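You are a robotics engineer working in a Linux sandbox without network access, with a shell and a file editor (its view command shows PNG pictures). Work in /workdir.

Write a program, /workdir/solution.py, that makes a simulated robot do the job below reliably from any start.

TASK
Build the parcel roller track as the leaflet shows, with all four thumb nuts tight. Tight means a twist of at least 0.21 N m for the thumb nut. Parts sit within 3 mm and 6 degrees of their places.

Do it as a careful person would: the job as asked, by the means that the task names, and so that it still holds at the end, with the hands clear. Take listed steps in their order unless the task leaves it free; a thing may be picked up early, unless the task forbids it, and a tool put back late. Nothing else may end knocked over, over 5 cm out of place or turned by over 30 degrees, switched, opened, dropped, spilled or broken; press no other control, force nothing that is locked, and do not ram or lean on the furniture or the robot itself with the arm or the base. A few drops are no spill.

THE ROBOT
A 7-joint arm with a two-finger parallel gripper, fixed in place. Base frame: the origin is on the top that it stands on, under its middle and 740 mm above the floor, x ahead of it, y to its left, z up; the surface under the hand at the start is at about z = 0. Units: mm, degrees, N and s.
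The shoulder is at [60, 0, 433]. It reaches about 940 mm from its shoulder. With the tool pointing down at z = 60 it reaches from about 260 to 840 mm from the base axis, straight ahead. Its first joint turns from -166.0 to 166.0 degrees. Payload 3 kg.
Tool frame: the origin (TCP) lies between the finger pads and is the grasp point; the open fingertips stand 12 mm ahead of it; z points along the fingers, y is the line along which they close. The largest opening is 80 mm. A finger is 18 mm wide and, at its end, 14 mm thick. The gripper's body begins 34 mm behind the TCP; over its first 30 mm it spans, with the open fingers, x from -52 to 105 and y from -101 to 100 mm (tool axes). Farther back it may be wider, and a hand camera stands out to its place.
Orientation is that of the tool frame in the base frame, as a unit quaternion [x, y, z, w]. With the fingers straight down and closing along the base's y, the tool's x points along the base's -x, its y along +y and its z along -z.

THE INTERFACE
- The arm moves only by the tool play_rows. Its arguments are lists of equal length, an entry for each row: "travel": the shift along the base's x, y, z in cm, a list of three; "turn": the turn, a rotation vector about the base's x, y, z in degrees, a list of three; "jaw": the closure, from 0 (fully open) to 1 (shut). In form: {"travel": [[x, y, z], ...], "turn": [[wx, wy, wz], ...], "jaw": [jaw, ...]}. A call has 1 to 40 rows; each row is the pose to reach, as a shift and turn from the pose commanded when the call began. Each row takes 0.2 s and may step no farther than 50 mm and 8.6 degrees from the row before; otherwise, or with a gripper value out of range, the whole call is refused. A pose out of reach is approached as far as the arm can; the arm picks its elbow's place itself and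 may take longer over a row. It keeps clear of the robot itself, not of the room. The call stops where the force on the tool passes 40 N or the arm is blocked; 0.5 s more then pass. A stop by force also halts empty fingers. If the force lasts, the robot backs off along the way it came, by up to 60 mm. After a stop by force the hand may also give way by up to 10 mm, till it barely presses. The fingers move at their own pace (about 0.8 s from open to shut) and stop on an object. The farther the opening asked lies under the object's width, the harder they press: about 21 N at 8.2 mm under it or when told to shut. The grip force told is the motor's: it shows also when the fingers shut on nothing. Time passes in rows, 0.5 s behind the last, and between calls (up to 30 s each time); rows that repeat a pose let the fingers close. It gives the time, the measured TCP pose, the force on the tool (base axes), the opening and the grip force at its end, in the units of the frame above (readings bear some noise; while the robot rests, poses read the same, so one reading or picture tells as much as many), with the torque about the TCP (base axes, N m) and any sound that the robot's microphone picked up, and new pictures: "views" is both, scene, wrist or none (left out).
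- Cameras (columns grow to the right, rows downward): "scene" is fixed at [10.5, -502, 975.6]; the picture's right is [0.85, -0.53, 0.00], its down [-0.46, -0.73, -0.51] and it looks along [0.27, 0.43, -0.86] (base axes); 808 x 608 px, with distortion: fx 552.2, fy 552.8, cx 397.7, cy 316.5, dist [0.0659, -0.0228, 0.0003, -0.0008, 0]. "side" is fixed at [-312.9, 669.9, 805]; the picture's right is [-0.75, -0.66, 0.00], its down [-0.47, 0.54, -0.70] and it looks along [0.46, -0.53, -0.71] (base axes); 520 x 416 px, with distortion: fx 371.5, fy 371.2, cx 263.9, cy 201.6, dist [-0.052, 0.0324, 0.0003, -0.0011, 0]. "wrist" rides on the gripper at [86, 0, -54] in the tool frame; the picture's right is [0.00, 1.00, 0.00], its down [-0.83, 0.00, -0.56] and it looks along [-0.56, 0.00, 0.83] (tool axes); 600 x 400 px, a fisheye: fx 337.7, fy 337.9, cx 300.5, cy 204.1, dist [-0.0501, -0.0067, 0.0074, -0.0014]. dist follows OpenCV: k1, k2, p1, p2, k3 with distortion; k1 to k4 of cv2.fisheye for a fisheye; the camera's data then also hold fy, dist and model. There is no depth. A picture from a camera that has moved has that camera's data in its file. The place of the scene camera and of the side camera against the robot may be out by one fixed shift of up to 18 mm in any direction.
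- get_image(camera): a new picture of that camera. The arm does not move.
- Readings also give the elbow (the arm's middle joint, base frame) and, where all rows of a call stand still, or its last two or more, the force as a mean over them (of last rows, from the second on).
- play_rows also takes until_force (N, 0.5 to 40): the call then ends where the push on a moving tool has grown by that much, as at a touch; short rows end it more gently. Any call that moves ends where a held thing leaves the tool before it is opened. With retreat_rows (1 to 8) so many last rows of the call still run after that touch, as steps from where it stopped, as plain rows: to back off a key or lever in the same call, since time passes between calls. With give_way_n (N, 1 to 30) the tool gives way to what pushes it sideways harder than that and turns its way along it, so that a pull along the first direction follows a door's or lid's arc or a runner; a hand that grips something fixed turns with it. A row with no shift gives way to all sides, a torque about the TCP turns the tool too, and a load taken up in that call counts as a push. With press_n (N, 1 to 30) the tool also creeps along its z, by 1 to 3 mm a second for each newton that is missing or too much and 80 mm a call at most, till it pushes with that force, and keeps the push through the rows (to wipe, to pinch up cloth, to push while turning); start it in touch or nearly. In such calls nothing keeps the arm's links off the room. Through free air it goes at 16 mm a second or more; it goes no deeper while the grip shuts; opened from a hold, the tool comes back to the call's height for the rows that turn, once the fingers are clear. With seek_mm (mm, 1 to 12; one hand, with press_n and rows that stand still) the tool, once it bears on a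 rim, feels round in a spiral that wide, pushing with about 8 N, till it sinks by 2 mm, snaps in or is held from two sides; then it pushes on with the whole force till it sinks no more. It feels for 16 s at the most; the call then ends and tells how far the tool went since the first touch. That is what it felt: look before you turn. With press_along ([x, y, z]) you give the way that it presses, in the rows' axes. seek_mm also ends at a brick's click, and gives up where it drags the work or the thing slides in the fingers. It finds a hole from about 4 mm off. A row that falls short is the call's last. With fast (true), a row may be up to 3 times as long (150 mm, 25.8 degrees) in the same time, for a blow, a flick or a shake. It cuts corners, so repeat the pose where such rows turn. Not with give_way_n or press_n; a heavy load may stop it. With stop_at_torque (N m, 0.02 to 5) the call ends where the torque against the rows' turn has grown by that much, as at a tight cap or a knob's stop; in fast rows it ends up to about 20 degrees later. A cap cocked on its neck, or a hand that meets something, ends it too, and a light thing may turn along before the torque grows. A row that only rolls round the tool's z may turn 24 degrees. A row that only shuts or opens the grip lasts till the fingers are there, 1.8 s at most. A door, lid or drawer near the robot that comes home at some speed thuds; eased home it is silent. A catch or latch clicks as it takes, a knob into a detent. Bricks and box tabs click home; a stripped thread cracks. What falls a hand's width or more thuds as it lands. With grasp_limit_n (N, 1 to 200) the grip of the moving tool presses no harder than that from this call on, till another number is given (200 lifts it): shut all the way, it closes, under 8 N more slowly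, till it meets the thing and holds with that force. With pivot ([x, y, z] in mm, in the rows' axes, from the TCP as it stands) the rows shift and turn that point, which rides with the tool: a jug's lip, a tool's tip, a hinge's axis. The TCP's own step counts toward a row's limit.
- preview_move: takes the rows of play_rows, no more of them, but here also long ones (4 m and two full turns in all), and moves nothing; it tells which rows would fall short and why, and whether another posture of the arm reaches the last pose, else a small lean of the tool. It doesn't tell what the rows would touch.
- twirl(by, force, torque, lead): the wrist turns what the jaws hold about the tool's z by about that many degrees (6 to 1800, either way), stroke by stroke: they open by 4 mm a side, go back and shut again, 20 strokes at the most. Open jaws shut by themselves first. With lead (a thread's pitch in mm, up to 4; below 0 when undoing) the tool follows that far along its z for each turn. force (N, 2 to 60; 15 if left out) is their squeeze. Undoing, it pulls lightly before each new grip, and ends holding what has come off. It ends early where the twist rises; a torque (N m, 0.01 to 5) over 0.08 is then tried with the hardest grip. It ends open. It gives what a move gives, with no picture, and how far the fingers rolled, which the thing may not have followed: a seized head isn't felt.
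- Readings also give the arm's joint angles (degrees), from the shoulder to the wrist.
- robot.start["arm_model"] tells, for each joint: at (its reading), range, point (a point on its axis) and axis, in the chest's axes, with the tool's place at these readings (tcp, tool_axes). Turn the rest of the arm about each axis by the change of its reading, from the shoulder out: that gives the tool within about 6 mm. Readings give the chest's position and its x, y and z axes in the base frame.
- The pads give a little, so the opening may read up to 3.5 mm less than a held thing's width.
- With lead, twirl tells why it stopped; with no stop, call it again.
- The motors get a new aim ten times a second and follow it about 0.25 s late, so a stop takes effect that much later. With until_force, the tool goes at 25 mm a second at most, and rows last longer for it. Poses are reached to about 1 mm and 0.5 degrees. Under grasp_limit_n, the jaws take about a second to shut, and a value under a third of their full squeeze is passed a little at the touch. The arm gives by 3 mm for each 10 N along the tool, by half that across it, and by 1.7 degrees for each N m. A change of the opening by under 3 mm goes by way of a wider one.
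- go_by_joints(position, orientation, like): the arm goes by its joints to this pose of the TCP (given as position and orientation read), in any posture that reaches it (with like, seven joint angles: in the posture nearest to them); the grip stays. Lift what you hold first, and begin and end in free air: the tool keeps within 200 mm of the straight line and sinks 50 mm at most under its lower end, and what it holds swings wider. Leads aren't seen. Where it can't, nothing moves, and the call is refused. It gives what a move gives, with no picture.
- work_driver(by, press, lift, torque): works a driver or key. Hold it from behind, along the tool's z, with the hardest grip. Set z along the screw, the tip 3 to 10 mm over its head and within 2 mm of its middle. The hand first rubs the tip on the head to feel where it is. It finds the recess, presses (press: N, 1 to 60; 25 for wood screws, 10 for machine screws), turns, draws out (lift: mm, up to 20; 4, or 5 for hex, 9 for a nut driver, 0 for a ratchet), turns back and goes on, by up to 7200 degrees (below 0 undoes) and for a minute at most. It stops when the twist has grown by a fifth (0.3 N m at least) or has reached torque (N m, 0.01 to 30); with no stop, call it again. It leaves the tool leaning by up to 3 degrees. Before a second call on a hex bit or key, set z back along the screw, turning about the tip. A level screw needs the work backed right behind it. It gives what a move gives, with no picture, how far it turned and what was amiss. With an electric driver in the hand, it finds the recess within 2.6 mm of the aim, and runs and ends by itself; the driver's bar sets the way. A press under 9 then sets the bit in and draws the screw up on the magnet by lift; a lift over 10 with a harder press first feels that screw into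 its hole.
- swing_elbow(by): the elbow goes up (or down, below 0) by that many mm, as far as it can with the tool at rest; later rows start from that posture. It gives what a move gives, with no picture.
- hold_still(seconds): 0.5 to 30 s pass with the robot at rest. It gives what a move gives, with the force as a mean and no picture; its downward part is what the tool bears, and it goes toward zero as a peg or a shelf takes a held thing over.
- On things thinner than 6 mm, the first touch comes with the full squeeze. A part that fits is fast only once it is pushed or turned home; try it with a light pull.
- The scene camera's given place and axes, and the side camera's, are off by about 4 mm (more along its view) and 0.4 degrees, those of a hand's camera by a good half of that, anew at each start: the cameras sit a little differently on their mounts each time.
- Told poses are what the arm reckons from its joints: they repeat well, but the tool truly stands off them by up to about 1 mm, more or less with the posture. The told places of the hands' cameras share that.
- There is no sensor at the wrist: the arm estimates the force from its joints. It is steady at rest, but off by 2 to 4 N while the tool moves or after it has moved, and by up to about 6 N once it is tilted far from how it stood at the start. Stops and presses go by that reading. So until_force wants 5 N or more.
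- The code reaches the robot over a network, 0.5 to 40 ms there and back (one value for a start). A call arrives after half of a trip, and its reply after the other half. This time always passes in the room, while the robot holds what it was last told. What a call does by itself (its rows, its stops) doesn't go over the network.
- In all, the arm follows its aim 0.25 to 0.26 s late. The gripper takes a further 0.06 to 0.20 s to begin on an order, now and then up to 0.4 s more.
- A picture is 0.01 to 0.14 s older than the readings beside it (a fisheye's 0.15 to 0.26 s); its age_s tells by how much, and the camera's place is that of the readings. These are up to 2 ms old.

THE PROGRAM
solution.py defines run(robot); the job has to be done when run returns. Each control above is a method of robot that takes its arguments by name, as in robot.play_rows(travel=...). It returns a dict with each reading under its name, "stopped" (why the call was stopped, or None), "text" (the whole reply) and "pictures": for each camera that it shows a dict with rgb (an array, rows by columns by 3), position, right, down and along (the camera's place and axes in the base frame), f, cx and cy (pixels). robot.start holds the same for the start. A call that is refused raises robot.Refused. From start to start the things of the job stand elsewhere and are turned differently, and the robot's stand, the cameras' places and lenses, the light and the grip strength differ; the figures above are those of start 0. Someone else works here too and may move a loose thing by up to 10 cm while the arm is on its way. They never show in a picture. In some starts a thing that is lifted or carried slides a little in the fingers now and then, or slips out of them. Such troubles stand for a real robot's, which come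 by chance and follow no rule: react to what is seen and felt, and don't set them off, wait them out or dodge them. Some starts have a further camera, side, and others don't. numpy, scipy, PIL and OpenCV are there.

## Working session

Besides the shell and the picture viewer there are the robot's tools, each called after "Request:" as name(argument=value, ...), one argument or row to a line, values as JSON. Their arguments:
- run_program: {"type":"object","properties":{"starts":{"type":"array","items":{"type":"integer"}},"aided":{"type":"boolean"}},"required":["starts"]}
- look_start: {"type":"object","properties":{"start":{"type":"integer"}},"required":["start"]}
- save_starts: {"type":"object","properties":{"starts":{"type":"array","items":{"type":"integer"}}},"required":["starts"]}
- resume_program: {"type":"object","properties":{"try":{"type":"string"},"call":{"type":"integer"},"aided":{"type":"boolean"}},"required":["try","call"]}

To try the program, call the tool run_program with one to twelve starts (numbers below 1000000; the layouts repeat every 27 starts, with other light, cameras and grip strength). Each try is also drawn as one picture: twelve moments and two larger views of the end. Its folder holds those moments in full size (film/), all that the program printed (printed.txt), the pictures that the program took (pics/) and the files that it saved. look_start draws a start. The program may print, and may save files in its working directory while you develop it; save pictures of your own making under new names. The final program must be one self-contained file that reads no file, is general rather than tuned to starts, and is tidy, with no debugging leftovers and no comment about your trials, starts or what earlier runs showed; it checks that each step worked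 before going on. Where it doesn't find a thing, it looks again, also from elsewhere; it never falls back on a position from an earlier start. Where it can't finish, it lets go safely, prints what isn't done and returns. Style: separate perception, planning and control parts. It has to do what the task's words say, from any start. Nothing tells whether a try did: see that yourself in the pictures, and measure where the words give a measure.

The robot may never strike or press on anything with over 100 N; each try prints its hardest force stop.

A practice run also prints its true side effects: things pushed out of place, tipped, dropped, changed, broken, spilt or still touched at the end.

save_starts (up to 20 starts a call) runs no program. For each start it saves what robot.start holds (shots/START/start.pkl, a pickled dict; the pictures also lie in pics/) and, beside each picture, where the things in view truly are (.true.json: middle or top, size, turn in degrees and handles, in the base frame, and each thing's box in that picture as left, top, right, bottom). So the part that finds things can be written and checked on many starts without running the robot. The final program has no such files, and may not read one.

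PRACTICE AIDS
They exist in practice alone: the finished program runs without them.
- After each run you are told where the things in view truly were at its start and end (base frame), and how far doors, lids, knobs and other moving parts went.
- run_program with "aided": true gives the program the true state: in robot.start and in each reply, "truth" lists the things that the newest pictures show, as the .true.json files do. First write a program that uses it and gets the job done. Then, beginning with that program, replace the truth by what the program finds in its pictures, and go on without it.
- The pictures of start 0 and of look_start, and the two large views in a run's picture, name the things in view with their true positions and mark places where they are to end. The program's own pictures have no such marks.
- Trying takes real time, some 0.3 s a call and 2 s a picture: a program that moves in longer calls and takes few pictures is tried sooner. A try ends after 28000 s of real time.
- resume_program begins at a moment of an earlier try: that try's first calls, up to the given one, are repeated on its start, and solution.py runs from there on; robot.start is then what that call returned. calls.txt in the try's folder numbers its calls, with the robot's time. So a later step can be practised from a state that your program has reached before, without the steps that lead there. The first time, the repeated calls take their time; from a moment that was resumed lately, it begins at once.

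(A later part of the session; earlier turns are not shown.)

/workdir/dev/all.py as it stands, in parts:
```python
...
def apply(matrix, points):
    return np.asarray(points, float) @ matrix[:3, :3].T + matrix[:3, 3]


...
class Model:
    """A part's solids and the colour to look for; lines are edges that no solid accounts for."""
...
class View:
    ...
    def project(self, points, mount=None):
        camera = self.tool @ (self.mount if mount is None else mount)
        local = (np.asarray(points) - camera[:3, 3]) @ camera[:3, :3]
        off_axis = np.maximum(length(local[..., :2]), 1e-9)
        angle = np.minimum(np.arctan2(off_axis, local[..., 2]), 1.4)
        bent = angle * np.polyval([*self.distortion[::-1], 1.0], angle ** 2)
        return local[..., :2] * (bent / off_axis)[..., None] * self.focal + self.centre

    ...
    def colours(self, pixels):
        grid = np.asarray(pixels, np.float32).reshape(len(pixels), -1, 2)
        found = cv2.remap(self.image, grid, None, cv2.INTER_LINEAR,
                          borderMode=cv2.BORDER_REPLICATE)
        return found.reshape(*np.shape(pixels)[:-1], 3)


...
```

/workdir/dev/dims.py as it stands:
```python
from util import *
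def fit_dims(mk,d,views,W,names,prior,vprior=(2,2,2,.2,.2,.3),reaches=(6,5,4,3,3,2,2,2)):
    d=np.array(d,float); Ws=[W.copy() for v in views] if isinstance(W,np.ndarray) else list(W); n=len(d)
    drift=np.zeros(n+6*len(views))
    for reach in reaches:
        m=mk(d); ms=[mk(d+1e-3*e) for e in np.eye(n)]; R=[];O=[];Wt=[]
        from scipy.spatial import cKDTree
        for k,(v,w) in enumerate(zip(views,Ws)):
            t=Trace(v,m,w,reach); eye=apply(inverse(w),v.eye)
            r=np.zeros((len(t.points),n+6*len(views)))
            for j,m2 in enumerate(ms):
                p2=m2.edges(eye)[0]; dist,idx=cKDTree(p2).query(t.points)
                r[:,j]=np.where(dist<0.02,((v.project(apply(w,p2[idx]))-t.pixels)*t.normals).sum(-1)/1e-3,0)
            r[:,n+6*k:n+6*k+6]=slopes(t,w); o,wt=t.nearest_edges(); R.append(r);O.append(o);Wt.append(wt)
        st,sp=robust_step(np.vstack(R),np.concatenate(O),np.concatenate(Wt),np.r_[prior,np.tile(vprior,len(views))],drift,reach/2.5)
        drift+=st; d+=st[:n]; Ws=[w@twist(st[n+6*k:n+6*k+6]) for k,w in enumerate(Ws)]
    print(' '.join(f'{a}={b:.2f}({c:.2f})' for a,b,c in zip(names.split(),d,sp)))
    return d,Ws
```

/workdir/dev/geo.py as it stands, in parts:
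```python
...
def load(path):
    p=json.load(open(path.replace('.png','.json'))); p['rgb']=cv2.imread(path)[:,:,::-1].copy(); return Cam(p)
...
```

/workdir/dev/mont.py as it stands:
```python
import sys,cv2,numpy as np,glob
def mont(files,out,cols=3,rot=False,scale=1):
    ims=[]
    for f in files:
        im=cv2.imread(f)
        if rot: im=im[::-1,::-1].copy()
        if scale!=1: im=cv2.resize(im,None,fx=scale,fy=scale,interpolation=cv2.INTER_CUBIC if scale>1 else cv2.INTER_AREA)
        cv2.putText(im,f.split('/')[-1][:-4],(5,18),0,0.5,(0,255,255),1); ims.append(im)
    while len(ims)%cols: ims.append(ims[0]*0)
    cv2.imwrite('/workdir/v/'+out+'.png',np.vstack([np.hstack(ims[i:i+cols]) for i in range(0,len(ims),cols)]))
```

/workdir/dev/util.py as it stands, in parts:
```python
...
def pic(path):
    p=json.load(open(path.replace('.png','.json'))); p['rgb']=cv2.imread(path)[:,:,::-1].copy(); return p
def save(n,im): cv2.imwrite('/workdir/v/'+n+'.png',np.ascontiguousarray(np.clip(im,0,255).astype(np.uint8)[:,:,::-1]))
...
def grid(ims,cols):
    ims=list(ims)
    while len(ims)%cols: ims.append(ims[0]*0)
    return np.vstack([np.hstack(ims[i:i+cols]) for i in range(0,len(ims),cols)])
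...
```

Request:
run_program(
  starts=[1,13],
)

```text
start 1: the program ran to its end; ended at 11 s after 11 calls; force stops 0; side effects: none; picture: runs/005_start1/film.png
truly, at the start (base frame, mm): track frame middle [302.0, 137.0, 45.0], turned -84.0 degrees; steel roller middle [328.0, 687.0, 15.0], turned -52.0 degrees; steel roller middle [158.0, 451.0, 15.0], turned 3.0 degrees; steel roller middle [310.0, 450.0, 23.0], turned 0.0 degrees; steel roller middle [360.0, 450.0, 23.0], turned 0.0 degrees; brake roller middle [460.0, 450.0, 23.0], turned 0.0 degrees; steel roller middle [410.0, 450.0, 23.0], turned 0.0 degrees; brake roller middle [516.0, 602.0, 15.0], turned 116.0 degrees; end stop middle [335.0, 590.0, 33.0], turned -90.0 degrees; keeper bar middle [370.0, -92.0, 20.0], turned 0.0 degrees; guide rail middle [370.0, -176.0, 24.0], turned 0.0 degrees; keeper bar middle [370.0, -134.0, 20.0], turned 0.0 degrees; guide rail middle [369.0, -212.0, 24.0], turned 0.0 degrees; spacer middle [265.0, -311.0, 18.0], turned 62.0 degrees; spacer middle [236.0, -414.0, 10.0], turned 165.0 degrees; spacer middle [588.0, -301.0, 10.0], turned -62.0 degrees
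truly, at the end (base frame, mm): track frame middle [302.0, 137.0, 45.0], turned -84.0 degrees; steel roller middle [328.0, 687.0, 15.0], turned -52.0 degrees; steel roller middle [158.0, 451.0, 15.0], turned 3.0 degrees; steel roller middle [310.0, 450.0, 23.0], turned 0.0 degrees; steel roller middle [360.0, 450.0, 23.0], turned 0.0 degrees; brake roller middle [460.0, 450.0, 23.0], turned 0.0 degrees; steel roller middle [410.0, 450.0, 23.0], turned 0.0 degrees; brake roller middle [516.0, 602.0, 15.0], turned 116.0 degrees; end stop middle [335.0, 590.0, 33.0], turned -90.0 degrees; keeper bar middle [370.0, -92.0, 20.0], turned 0.0 degrees; guide rail middle [370.0, -176.0, 24.0], turned 0.0 degrees; keeper bar middle [370.0, -134.0, 20.0], turned 0.0 degrees; guide rail middle [369.0, -212.0, 24.0], turned 0.0 degrees; spacer middle [265.0, -311.0, 18.0], turned 62.0 degrees; spacer middle [236.0, -414.0, 10.0], turned 165.0 degrees; spacer middle [588.0, -301.0, 10.0], turned -62.0 degrees
[ -2.7 -12.1   2.7 145.9   0.6  61.1  -0.5] [-2.1, -12.1, 2.0, 146.0, 0.5, 61.0, -0.4] [ 0.  -0.3 -0.2] 7.4 7.7
dict_keys(['stopped', 'text', 'taken', 'pictures']) None

start 13: the program ran to its end; ended at 11 s after 11 calls; force stops 0; side effects: none; picture: runs/005_start13/film.png
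truly, at the start (base frame, mm): track frame middle [446.0, 47.0, 45.0], turned -136.0 degrees; steel roller middle [347.0, 317.0, 15.0], turned 178.0 degrees; steel roller middle [635.0, 268.0, 23.0], turned -45.0 degrees; steel roller middle [679.0, 240.0, 23.0], turned -45.0 degrees; steel roller middle [714.0, 205.0, 23.0], turned -45.0 degrees; brake roller middle [785.0, 134.0, 23.0], turned -45.0 degrees; steel roller middle [750.0, 170.0, 23.0], turned -45.0 degrees; brake roller middle [621.0, -8.0, 15.0], turned -36.0 degrees; end stop middle [796.0, 322.0, 33.0], turned -135.0 degrees; keeper bar middle [338.0, -185.0, 20.0], turned -45.0 degrees; guide rail middle [279.0, -245.0, 24.0], turned -45.0 degrees; keeper bar middle [308.0, -215.0, 20.0], turned -45.0 degrees; guide rail middle [249.0, -274.0, 24.0], turned -45.0 degrees; spacer middle [179.0, -471.0, 10.0], turned 77.0 degrees; spacer middle [124.0, -406.0, 10.0], turned -130.0 degrees; spacer middle [3.0, -289.0, 10.0], turned -107.0 degrees
truly, at the end (base frame, mm): track frame middle [446.0, 47.0, 45.0], turned -136.0 degrees; steel roller middle [347.0, 317.0, 15.0], turned 178.0 degrees; steel roller middle [635.0, 268.0, 23.0], turned -45.0 degrees; steel roller middle [679.0, 240.0, 23.0], turned -45.0 degrees; steel roller middle [714.0, 205.0, 23.0], turned -45.0 degrees; brake roller middle [785.0, 134.0, 23.0], turned -45.0 degrees; steel roller middle [750.0, 170.0, 23.0], turned -45.0 degrees; brake roller middle [621.0, -8.0, 15.0], turned -36.0 degrees; end stop middle [796.0, 322.0, 33.0], turned -135.0 degrees; keeper bar middle [338.0, -185.0, 20.0], turned -45.0 degrees; guide rail middle [279.0, -245.0, 24.0], turned -45.0 degrees; keeper bar middle [308.0, -215.0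, 20.0], turned -45.0 degrees; guide rail middle [249.0, -274.0, 24.0], turned -45.0 degrees; spacer middle [179.0, -471.0, 10.0], turned 77.0 degrees; spacer middle [124.0, -406.0, 10.0], turned -130.0 degrees; spacer middle [3.0, -289.0, 10.0], turned -107.0 degrees
[ -2.7 -12.1   2.7 145.9   0.6  61.1  -0.5] [-2.2, -12.2, 2.1, 146.1, 0.6, 61.0, -0.5] [-0.2 -0.4  0.1] 7.2 7.6
dict_keys(['stopped', 'text', 'taken', 'pictures']) None
```

```bash
ls /workdir/runs
```

```text
003_start0
004_start0
005_start1
005_start13
```

```bash
cd /workdir/dev; python3 -c "
from mont import *
f=sorted(glob.glob('../runs/005_start1/pics/*wrist.png'))[1:]+sorted(glob.glob('../runs/005_start13/pics/*wrist.png'))[1:-1]
mont(f,'a',3)"
```

```text
(no output)
```

View /workdir/v/a.png

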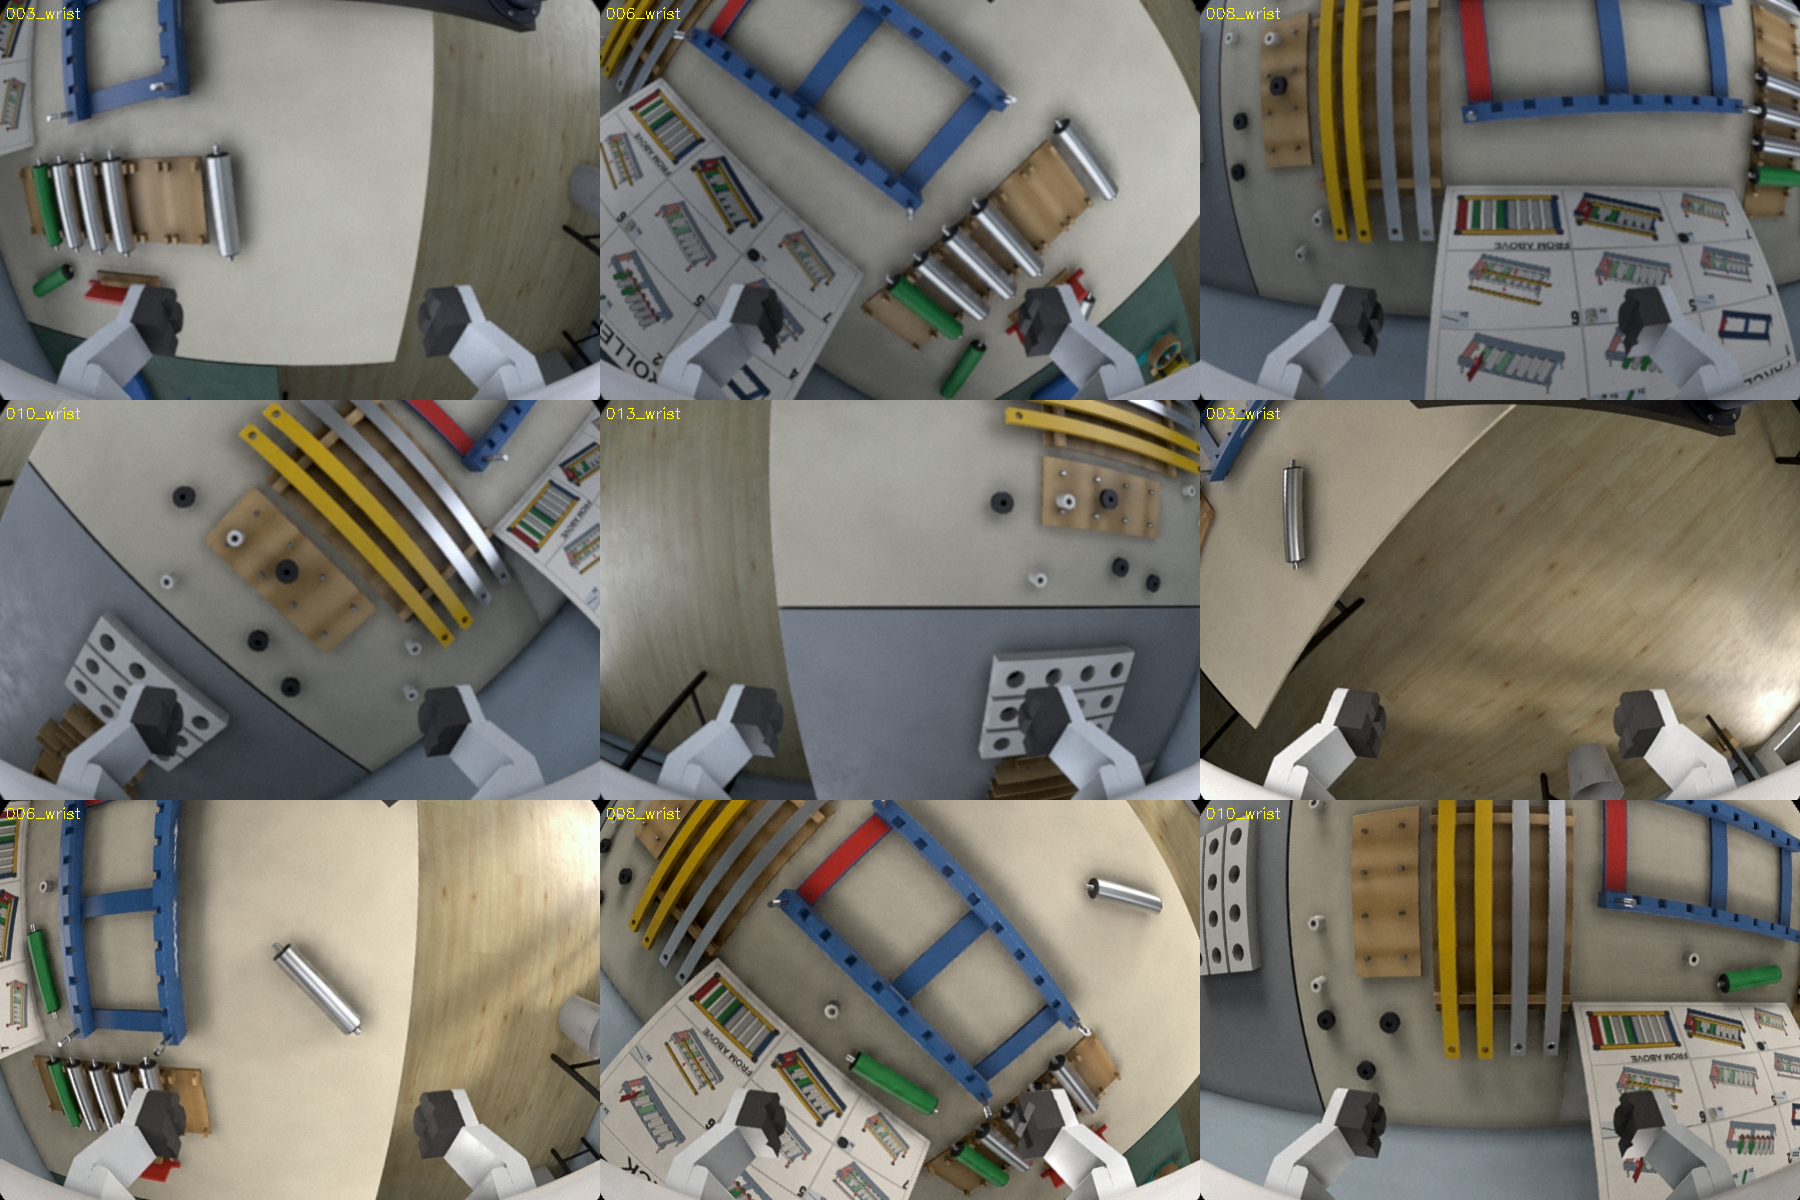

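```bash
cd /workdir/dev; cat > cal.py <<'E'
from dims import *
W,M=pickle.load(open('cal0.pkl','rb')); M[2,3]=-53.5
def fing(gap):
    def mk(d):
        xa,xb,yi,yp,yo,zt,zb=d; L=[]
        for s in (-1,1):
            g=gap/2
            L+=[((xa,s*(g+yp),zb),(xa,s*(g+yp),zt)),((xa,s*(g+yo),zb),(xa,s*(g+yo),zt)),((xa,s*(g+2),zt),(xa,s*(g+yo),zt)),((xa,s*(g+2),zb),(xa,s*(g+yp),zb))]
            L+=[((xa-2,s*(g+yp),zb),(xb+2,s*(g+yp),zb)),((xb,s*(g+2),zb),(xb,s*(g+yp-3),zb))]
        return Model('f',[],None,0.53,L)
    return mk
class Bare(View):
    def __init__(s,*a): super().__init__(*a); s.cover=[]
    def shows(s,p,cover=(),border=4): return np.ones(len(p),bool)
ims=[]
for n,gap in (('034',80),('032',32),('031',0)):
    v=Bare(pic(f'../runs/004_start0/pics/{n}_wrist.png'),gap,M)
    Y,Z=np.meshgrid(np.arange(-5,25,0.06),np.arange(16,-22,-0.06))
    for s in (-1,1):
        im=v.colours(v.project(apply(v.tool,np.stack([np.full(Y.shape,9.),s*(Y+gap/2),Z],-1))))
        im=np.clip(im*1.2,0,255)
        for y in range(-5,25,5): im[::6,int((y+5)/0.06)]=(255,0,0) if y==0 else (0,200,255)
        for z in range(15,-22,-5): im[int((16-z)/0.06),::6]=(255,0,0) if z==0 else (0,200,255)
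        ims.append(im)
save('a',grid(ims,3))
E
python3 cal.py
```

```text
(no output)
```

View /workdir/v/a.png

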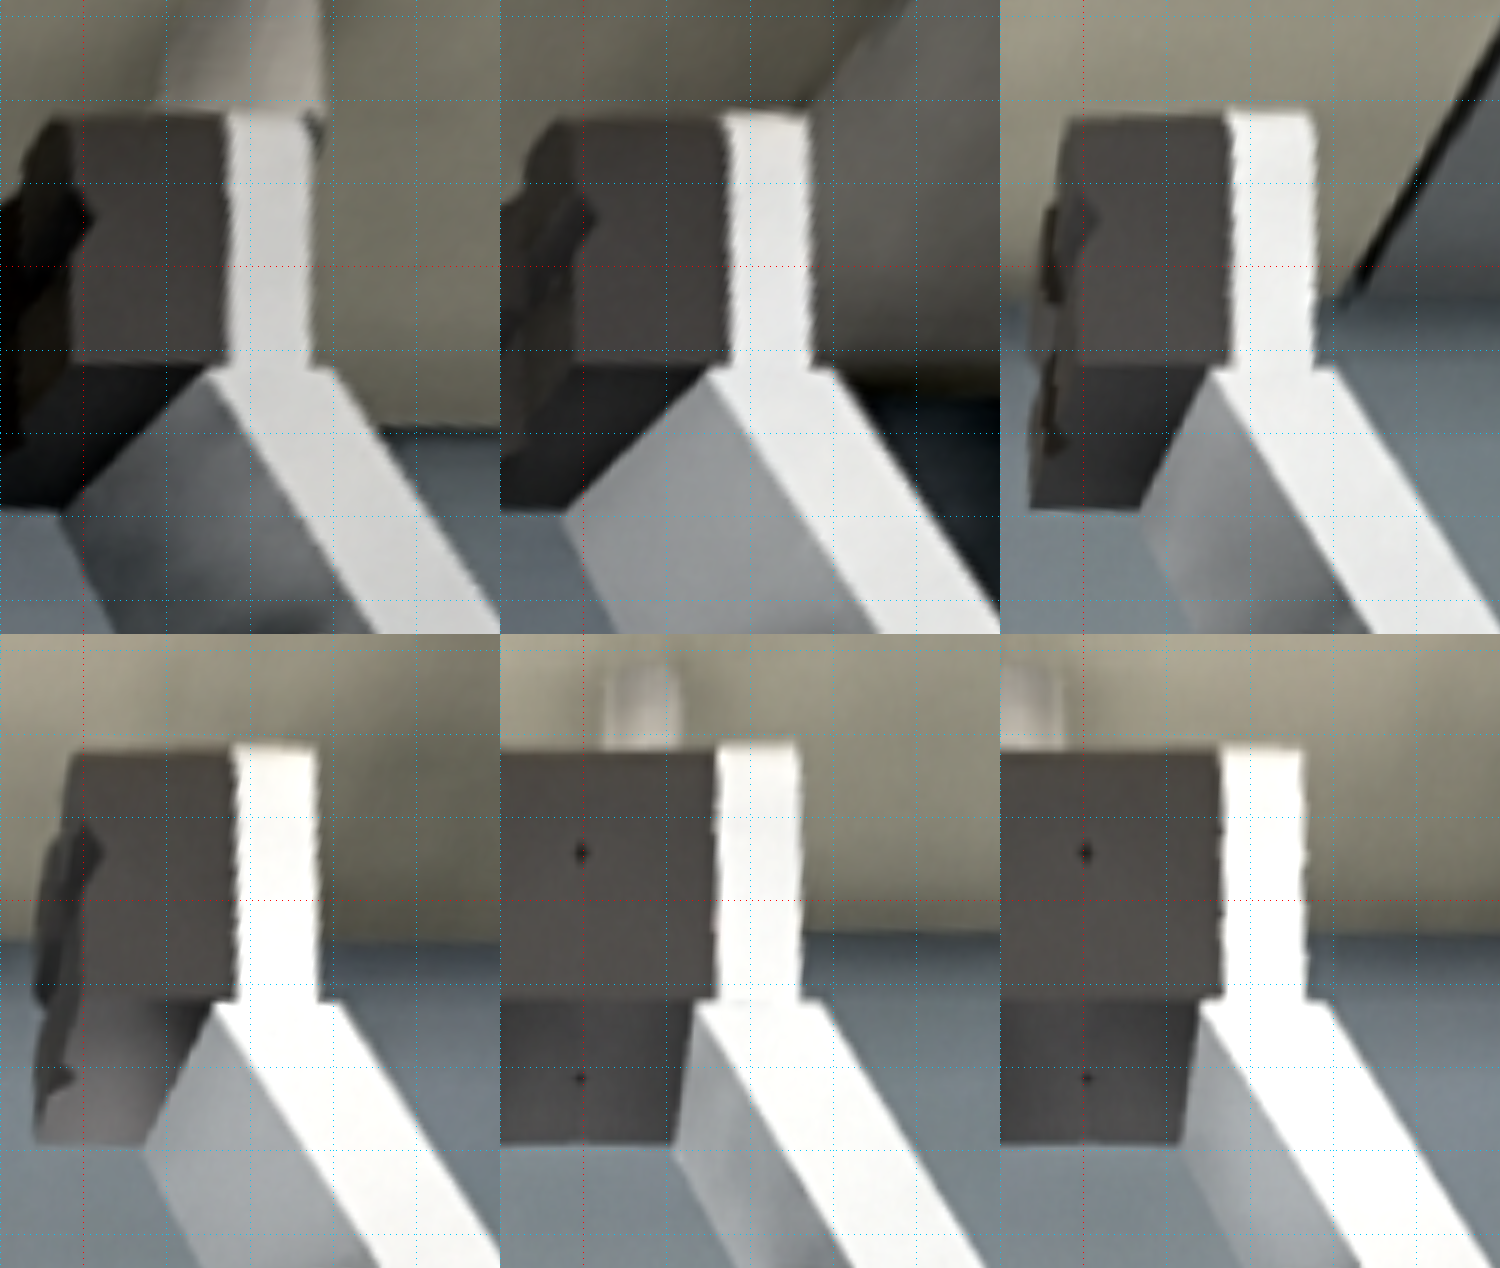

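```bash
cd /workdir; ls -la dev dev/src runs; cat dev/src/00_head.py dev/src/10_geometry.py dev/src/20_models.py
```

```text
dev:
total 72
drwxr-xr-x 3 agent agent  4096 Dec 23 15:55 .
drwxr-xr-x 8 agent agent  4096 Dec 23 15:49 ..
-rw-r--r-- 1 agent agent 23763 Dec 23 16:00 all.py
-rw-r--r-- 1 agent agent  1201 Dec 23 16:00 cal.py
-rw-r--r-- 1 agent agent   440 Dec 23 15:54 cal0.pkl
-rw-r--r-- 1 agent agent  1200 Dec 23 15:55 dims.py
-rw-r--r-- 1 agent agent  2234 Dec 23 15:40 geo.py
-rw-r--r-- 1 agent agent   510 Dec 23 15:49 kin0.py
-rw-r--r-- 1 agent agent   310 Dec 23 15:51 lib.py
-rw-r--r-- 1 agent agent  1336 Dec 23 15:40 mini.py
-rw-r--r-- 1 agent agent   544 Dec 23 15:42 mont.py
drwxr-xr-x 2 agent agent  4096 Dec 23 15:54 src
-rw-r--r-- 1 agent agent  1240 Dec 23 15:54 util.py

dev/src:
total 44
drwxr-xr-x 2 agent agent 4096 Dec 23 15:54 .
drwxr-xr-x 3 agent agent 4096 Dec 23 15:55 ..
-rw-r--r-- 1 agent agent  529 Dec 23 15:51 00_head.py
-rw-r--r-- 1 agent agent 7306 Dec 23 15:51 10_geometry.py
-rw-r--r-- 1 agent agent 1903 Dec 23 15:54 20_models.py
-rw-r--r-- 1 agent agent 8552 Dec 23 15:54 30_views.py
-rw-r--r-- 1 agent agent 5473 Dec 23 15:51 50_kinematics.py

runs:
total 24
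drwxr-xr-x 6 agent agent 4096 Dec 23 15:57 .
drwxr-xr-x 8 agent agent 4096 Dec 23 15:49 ..
drwxr-xr-x 4 agent agent 4096 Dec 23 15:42 003_start0
drwxr-xr-x 4 agent agent 4096 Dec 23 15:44 004_start0
drwxr-xr-x 4 agent agent 4096 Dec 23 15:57 005_start1
drwxr-xr-x 4 agent agent 4096 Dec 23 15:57 005_start13
"""Builds the parcel roller track: rollers, end stop, keeper bars, spacers, guide rails, nuts.

The file has five parts: geometry, the parts' models, perception, planning and control.
Lengths are in mm, angles in degrees, and poses are 4 x 4 matrices in the robot's base frame.
"""
import itertools
from dataclasses import dataclass, field

import cv2
import numpy as np
from scipy import ndimage
from scipy.spatial.transform import Rotation


class Trouble(Exception):
    """A step did not work out; the message says why."""


# ======================================================================================
# Geometry
# ======================================================================================

def pose(at=(0, 0, 0), yaw=0.0, pitch=0.0, roll=0.0):
    matrix = np.eye(4)
    matrix[:3, :3] = Rotation.from_euler("ZYX", [yaw, pitch, roll], degrees=True).as_matrix()
    matrix[:3, 3] = at
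    return matrix


def twist(vector):
    """The pose of a shift (first three numbers) and a rotation vector (last three)."""
    matrix = np.eye(4)
    matrix[:3, :3] = cv2.Rodrigues(np.radians(np.asarray(vector[3:], float)))[0]
    matrix[:3, 3] = vector[:3]
    return matrix


def rotation_vector(matrix):
    return Rotation.from_matrix(matrix[:3, :3]).as_rotvec(degrees=True)


def inverse(matrix):
    return np.linalg.inv(matrix)


def apply(matrix, points):
    return np.asarray(points, float) @ matrix[:3, :3].T + matrix[:3, 3]


def shifted(matrix, by):
    moved = matrix.copy()
    moved[:3, 3] += by
    return moved


def raised(matrix, height):
    return shifted(matrix, (0, 0, height))


def heading(vector):
    return float(np.degrees(np.arctan2(vector[1], vector[0])))


def wrapped(angle, period=360.0):
    return (angle + period / 2) % period - period / 2


def length(vectors):
    return np.linalg.norm(vectors, axis=-1)


def unit(vectors):
    return vectors / np.maximum(length(vectors), 1e-9)[..., None]


def apart(first, second):
    """The horizontal distance of two poses."""
    return float(length(first[:2, 3] - second[:2, 3]))


def line_samples(start, end, step):
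    """Points along a straight edge, and the edge's direction at each of them."""
    count = max(1, int(length(end - start) / step))
    share = (np.arange(count)[:, None] + 0.5) / count
    return start + share * (end - start), np.tile(unit(end - start), (count, 1))


def slab_span(start, direction, half):
    """The stretch of the rays start + t * direction that lies within +-half."""
    direction = np.where(np.abs(direction) < 1e-9, 1e-9, direction)
    first, second = (-half - start) / direction, (half - start) / direction
    return np.minimum(first, second), np.maximum(first, second)


class Solid:
    """A convex body; subclasses describe it in its own axes."""

    def __init__(self, frame, half):
        self.frame, self.half = frame, np.asarray(half, float)
        self.to_local = inverse(frame)

    def moved(self, matrix):
        return type(self)(matrix @ self.frame, self.half)

    def grown(self, by):
        return type(self)(self.frame, self.half + by)

    def distance(self, points):
        excess = self.excess(apply(self.to_local, points))
        return length(np.maximum(excess, 0)) + np.minimum(excess.max(axis=-1), 0)

    def hides(self, eye, points):
        """Which of the points lie behind the body as seen from the eye."""
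        start = apply(self.to_local, eye)
        direction = apply(self.to_local, points) - start
        enter, leave = self.span(start, direction)
        return np.minimum(leave, 1.0) - np.maximum(enter, 0.0) > 0.3 / length(direction)

    def edges(self, eye, step):
        """Points and directions on the edges that face the eye."""
        pieces = self.local_edges(apply(self.to_local, eye), step)
        if not pieces:
            return np.zeros((0, 3)), np.zeros((0, 3))
        points, directions = (np.vstack(column) for column in zip(*pieces))
        return apply(self.frame, points), directions @ self.frame[:3, :3].T


class Box(Solid):
    @classmethod
    def spanning(cls, x, y, z):
        limits = np.array([x, y, z], float)
        return cls(pose(limits.mean(axis=1)), np.ptp(limits, axis=1) / 2)

    def excess(self, points):
        return np.abs(points) - self.half

    def span(self, start, direction):
        enter, leave = slab_span(start, direction, self.half)
        return enter.max(axis=-1), leave.min(axis=-1)

    def local_edges(self, eye, step):
        pieces = []
        for axis, signs in itertools.product(range(3), itertools.product((-1, 1), repeat=2)):
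            across = [other for other in range(3) if other != axis]
            if (eye[across] * signs > self.half[across]).any():
                start, end = -self.half, self.half.copy()
                start[across] = end[across] = self.half[across] * signs
                pieces.append(line_samples(start, end, step))
        return pieces


class Rod(Solid):
    """A cylinder along its z; half holds the radius twice, then half the length."""

    @classmethod
    def upright(cls, radius, z, at=(0, 0)):
        return cls(pose((*at, np.mean(z))), (radius, radius, np.ptp(z) / 2))

    @classmethod
    def along_x(cls, radius, x):
        return cls(pose((np.mean(x), 0, 0), pitch=90), (radius, radius, np.ptp(x) / 2))

    def excess(self, points):
        return np.stack([length(points[..., :2]) - self.half[0],
                         np.abs(points[..., 2]) - self.half[2]], axis=-1)

    def span(self, start, direction):
        square = np.maximum((direction[..., :2] ** 2).sum(axis=-1), 1e-9)
        middle = -(direction[..., :2] @ start[:2]) / square
        spread = middle ** 2 - (start[:2] @ start[:2] - self.half[0] ** 2) / square
        spread = np.sqrt(np.maximum(spread, 0))
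        enter, leave = slab_span(start[2], direction[..., 2], self.half[2])
        return np.maximum(enter, middle - spread), np.minimum(leave, middle + spread)

    def rim(self, side, step):
        count = max(12, int(2 * np.pi * self.half[0] / step))
        angle = np.arange(count) * 2 * np.pi / count
        cos, sin = np.cos(angle), np.sin(angle)
        return (np.c_[cos, sin, np.full(count, side)] * self.half,
                np.c_[-sin, cos, np.zeros(count)])

    def local_edges(self, eye, step):
        radius, pieces = self.half[0], []
        for side in (-1, 1):
            points, directions = self.rim(side, step)
            seen = (eye[2] * side > self.half[2]) | (points[:, :2] @ eye[:2] > radius ** 2)
            pieces.append((points[seen], directions[seen]))
            if length(eye[:2]) > 1.5 * radius:
                angle = np.arctan2(eye[1], eye[0]) + side * np.arccos(radius / length(eye[:2]))
                foot = np.array([np.cos(angle), np.sin(angle), -1]) * self.half
                pieces.append(line_samples(foot, foot * (1, 1, -1), step))
        return pieces


class Bore(Rod):
    """A through hole: it shows its near rim and neither hides nor blocks anything."""

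    def distance(self, points):
        return np.full(np.shape(points)[:-1], np.inf)

    def hides(self, eye, points):
        return np.zeros(len(points), bool)

    def local_edges(self, eye, step):
        return [self.rim(np.sign(eye[2]), step)] if abs(eye[2]) > self.half[2] else []


def placed(solids, matrix):
    return [solid.moved(matrix) for solid in solids]


def hidden(solids, eye, points):
    mask = np.zeros(len(points), bool)
    for solid in solids:
        mask |= solid.hides(eye, points)
    return mask


def gap(solids, centres, radii):
    """The least distance of spheres (last but one axis) from the solids."""
    least = np.full(np.shape(centres)[:-2], np.inf)
    for solid in solids:
        least = np.minimum(least, (solid.distance(centres) - radii).min(axis=-1))
    return least


# ======================================================================================
# The parts, in their own axes
# ======================================================================================

def ramp(value, low, high):
    return np.clip((value - low) / (high - low), 0, 1)


def excess_of(colours, weights):
    """A colour difference, relative to the colour's brightness."""
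    return colours @ np.array(weights, np.float32) / (colours.max(axis=-1) + 12)


def blue(colours):
    return ramp(excess_of(colours, (-1, 0, 1)), 0.12, 0.30)


def green(colours):
    return ramp(np.minimum(excess_of(colours, (-1, 1, 0)), excess_of(colours, (0, 1, -1))),
                0.10, 0.25)


def red(colours):
    return ramp(excess_of(colours, (1, -1, 0)), 0.36, 0.48)


def yellow(colours):
    return ramp(excess_of(colours, (0, 1, -1)), 0.32, 0.48)


@dataclass
class Model:
    """A part's solids and the colour to look for; lines are edges that no solid accounts for."""
    name: str
    solids: list
    tint: object = None
    step: float = 3.0
    lines: list = field(default_factory=list)

    def edges(self, eye):
        pieces = [solid.edges(eye, self.step) for solid in self.solids]
        pieces += [line_samples(*np.array(line, float), self.step) for line in self.lines]
        points, directions = (np.vstack(column) for column in zip(*pieces))
        seen = ~hidden([solid.grown(-0.05) for solid in self.solids], eye, points)
        return points[seen], directions[seen]


def finger_solids(opening):
    """The fingers in the tool's axes, a little oversize."""
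    solids = []
    for side in (-1, 1):
        inner = side * opening / 2
        solids.append(Box.spanning((-10, 10), sorted((inner - side * 0.5, inner + side * 15)), (-9, 12)))
        solids.append(Box.spanning((-12, 12), sorted((inner + side * 2, inner + side * 30)), (-45, -7)))
    return solids
```

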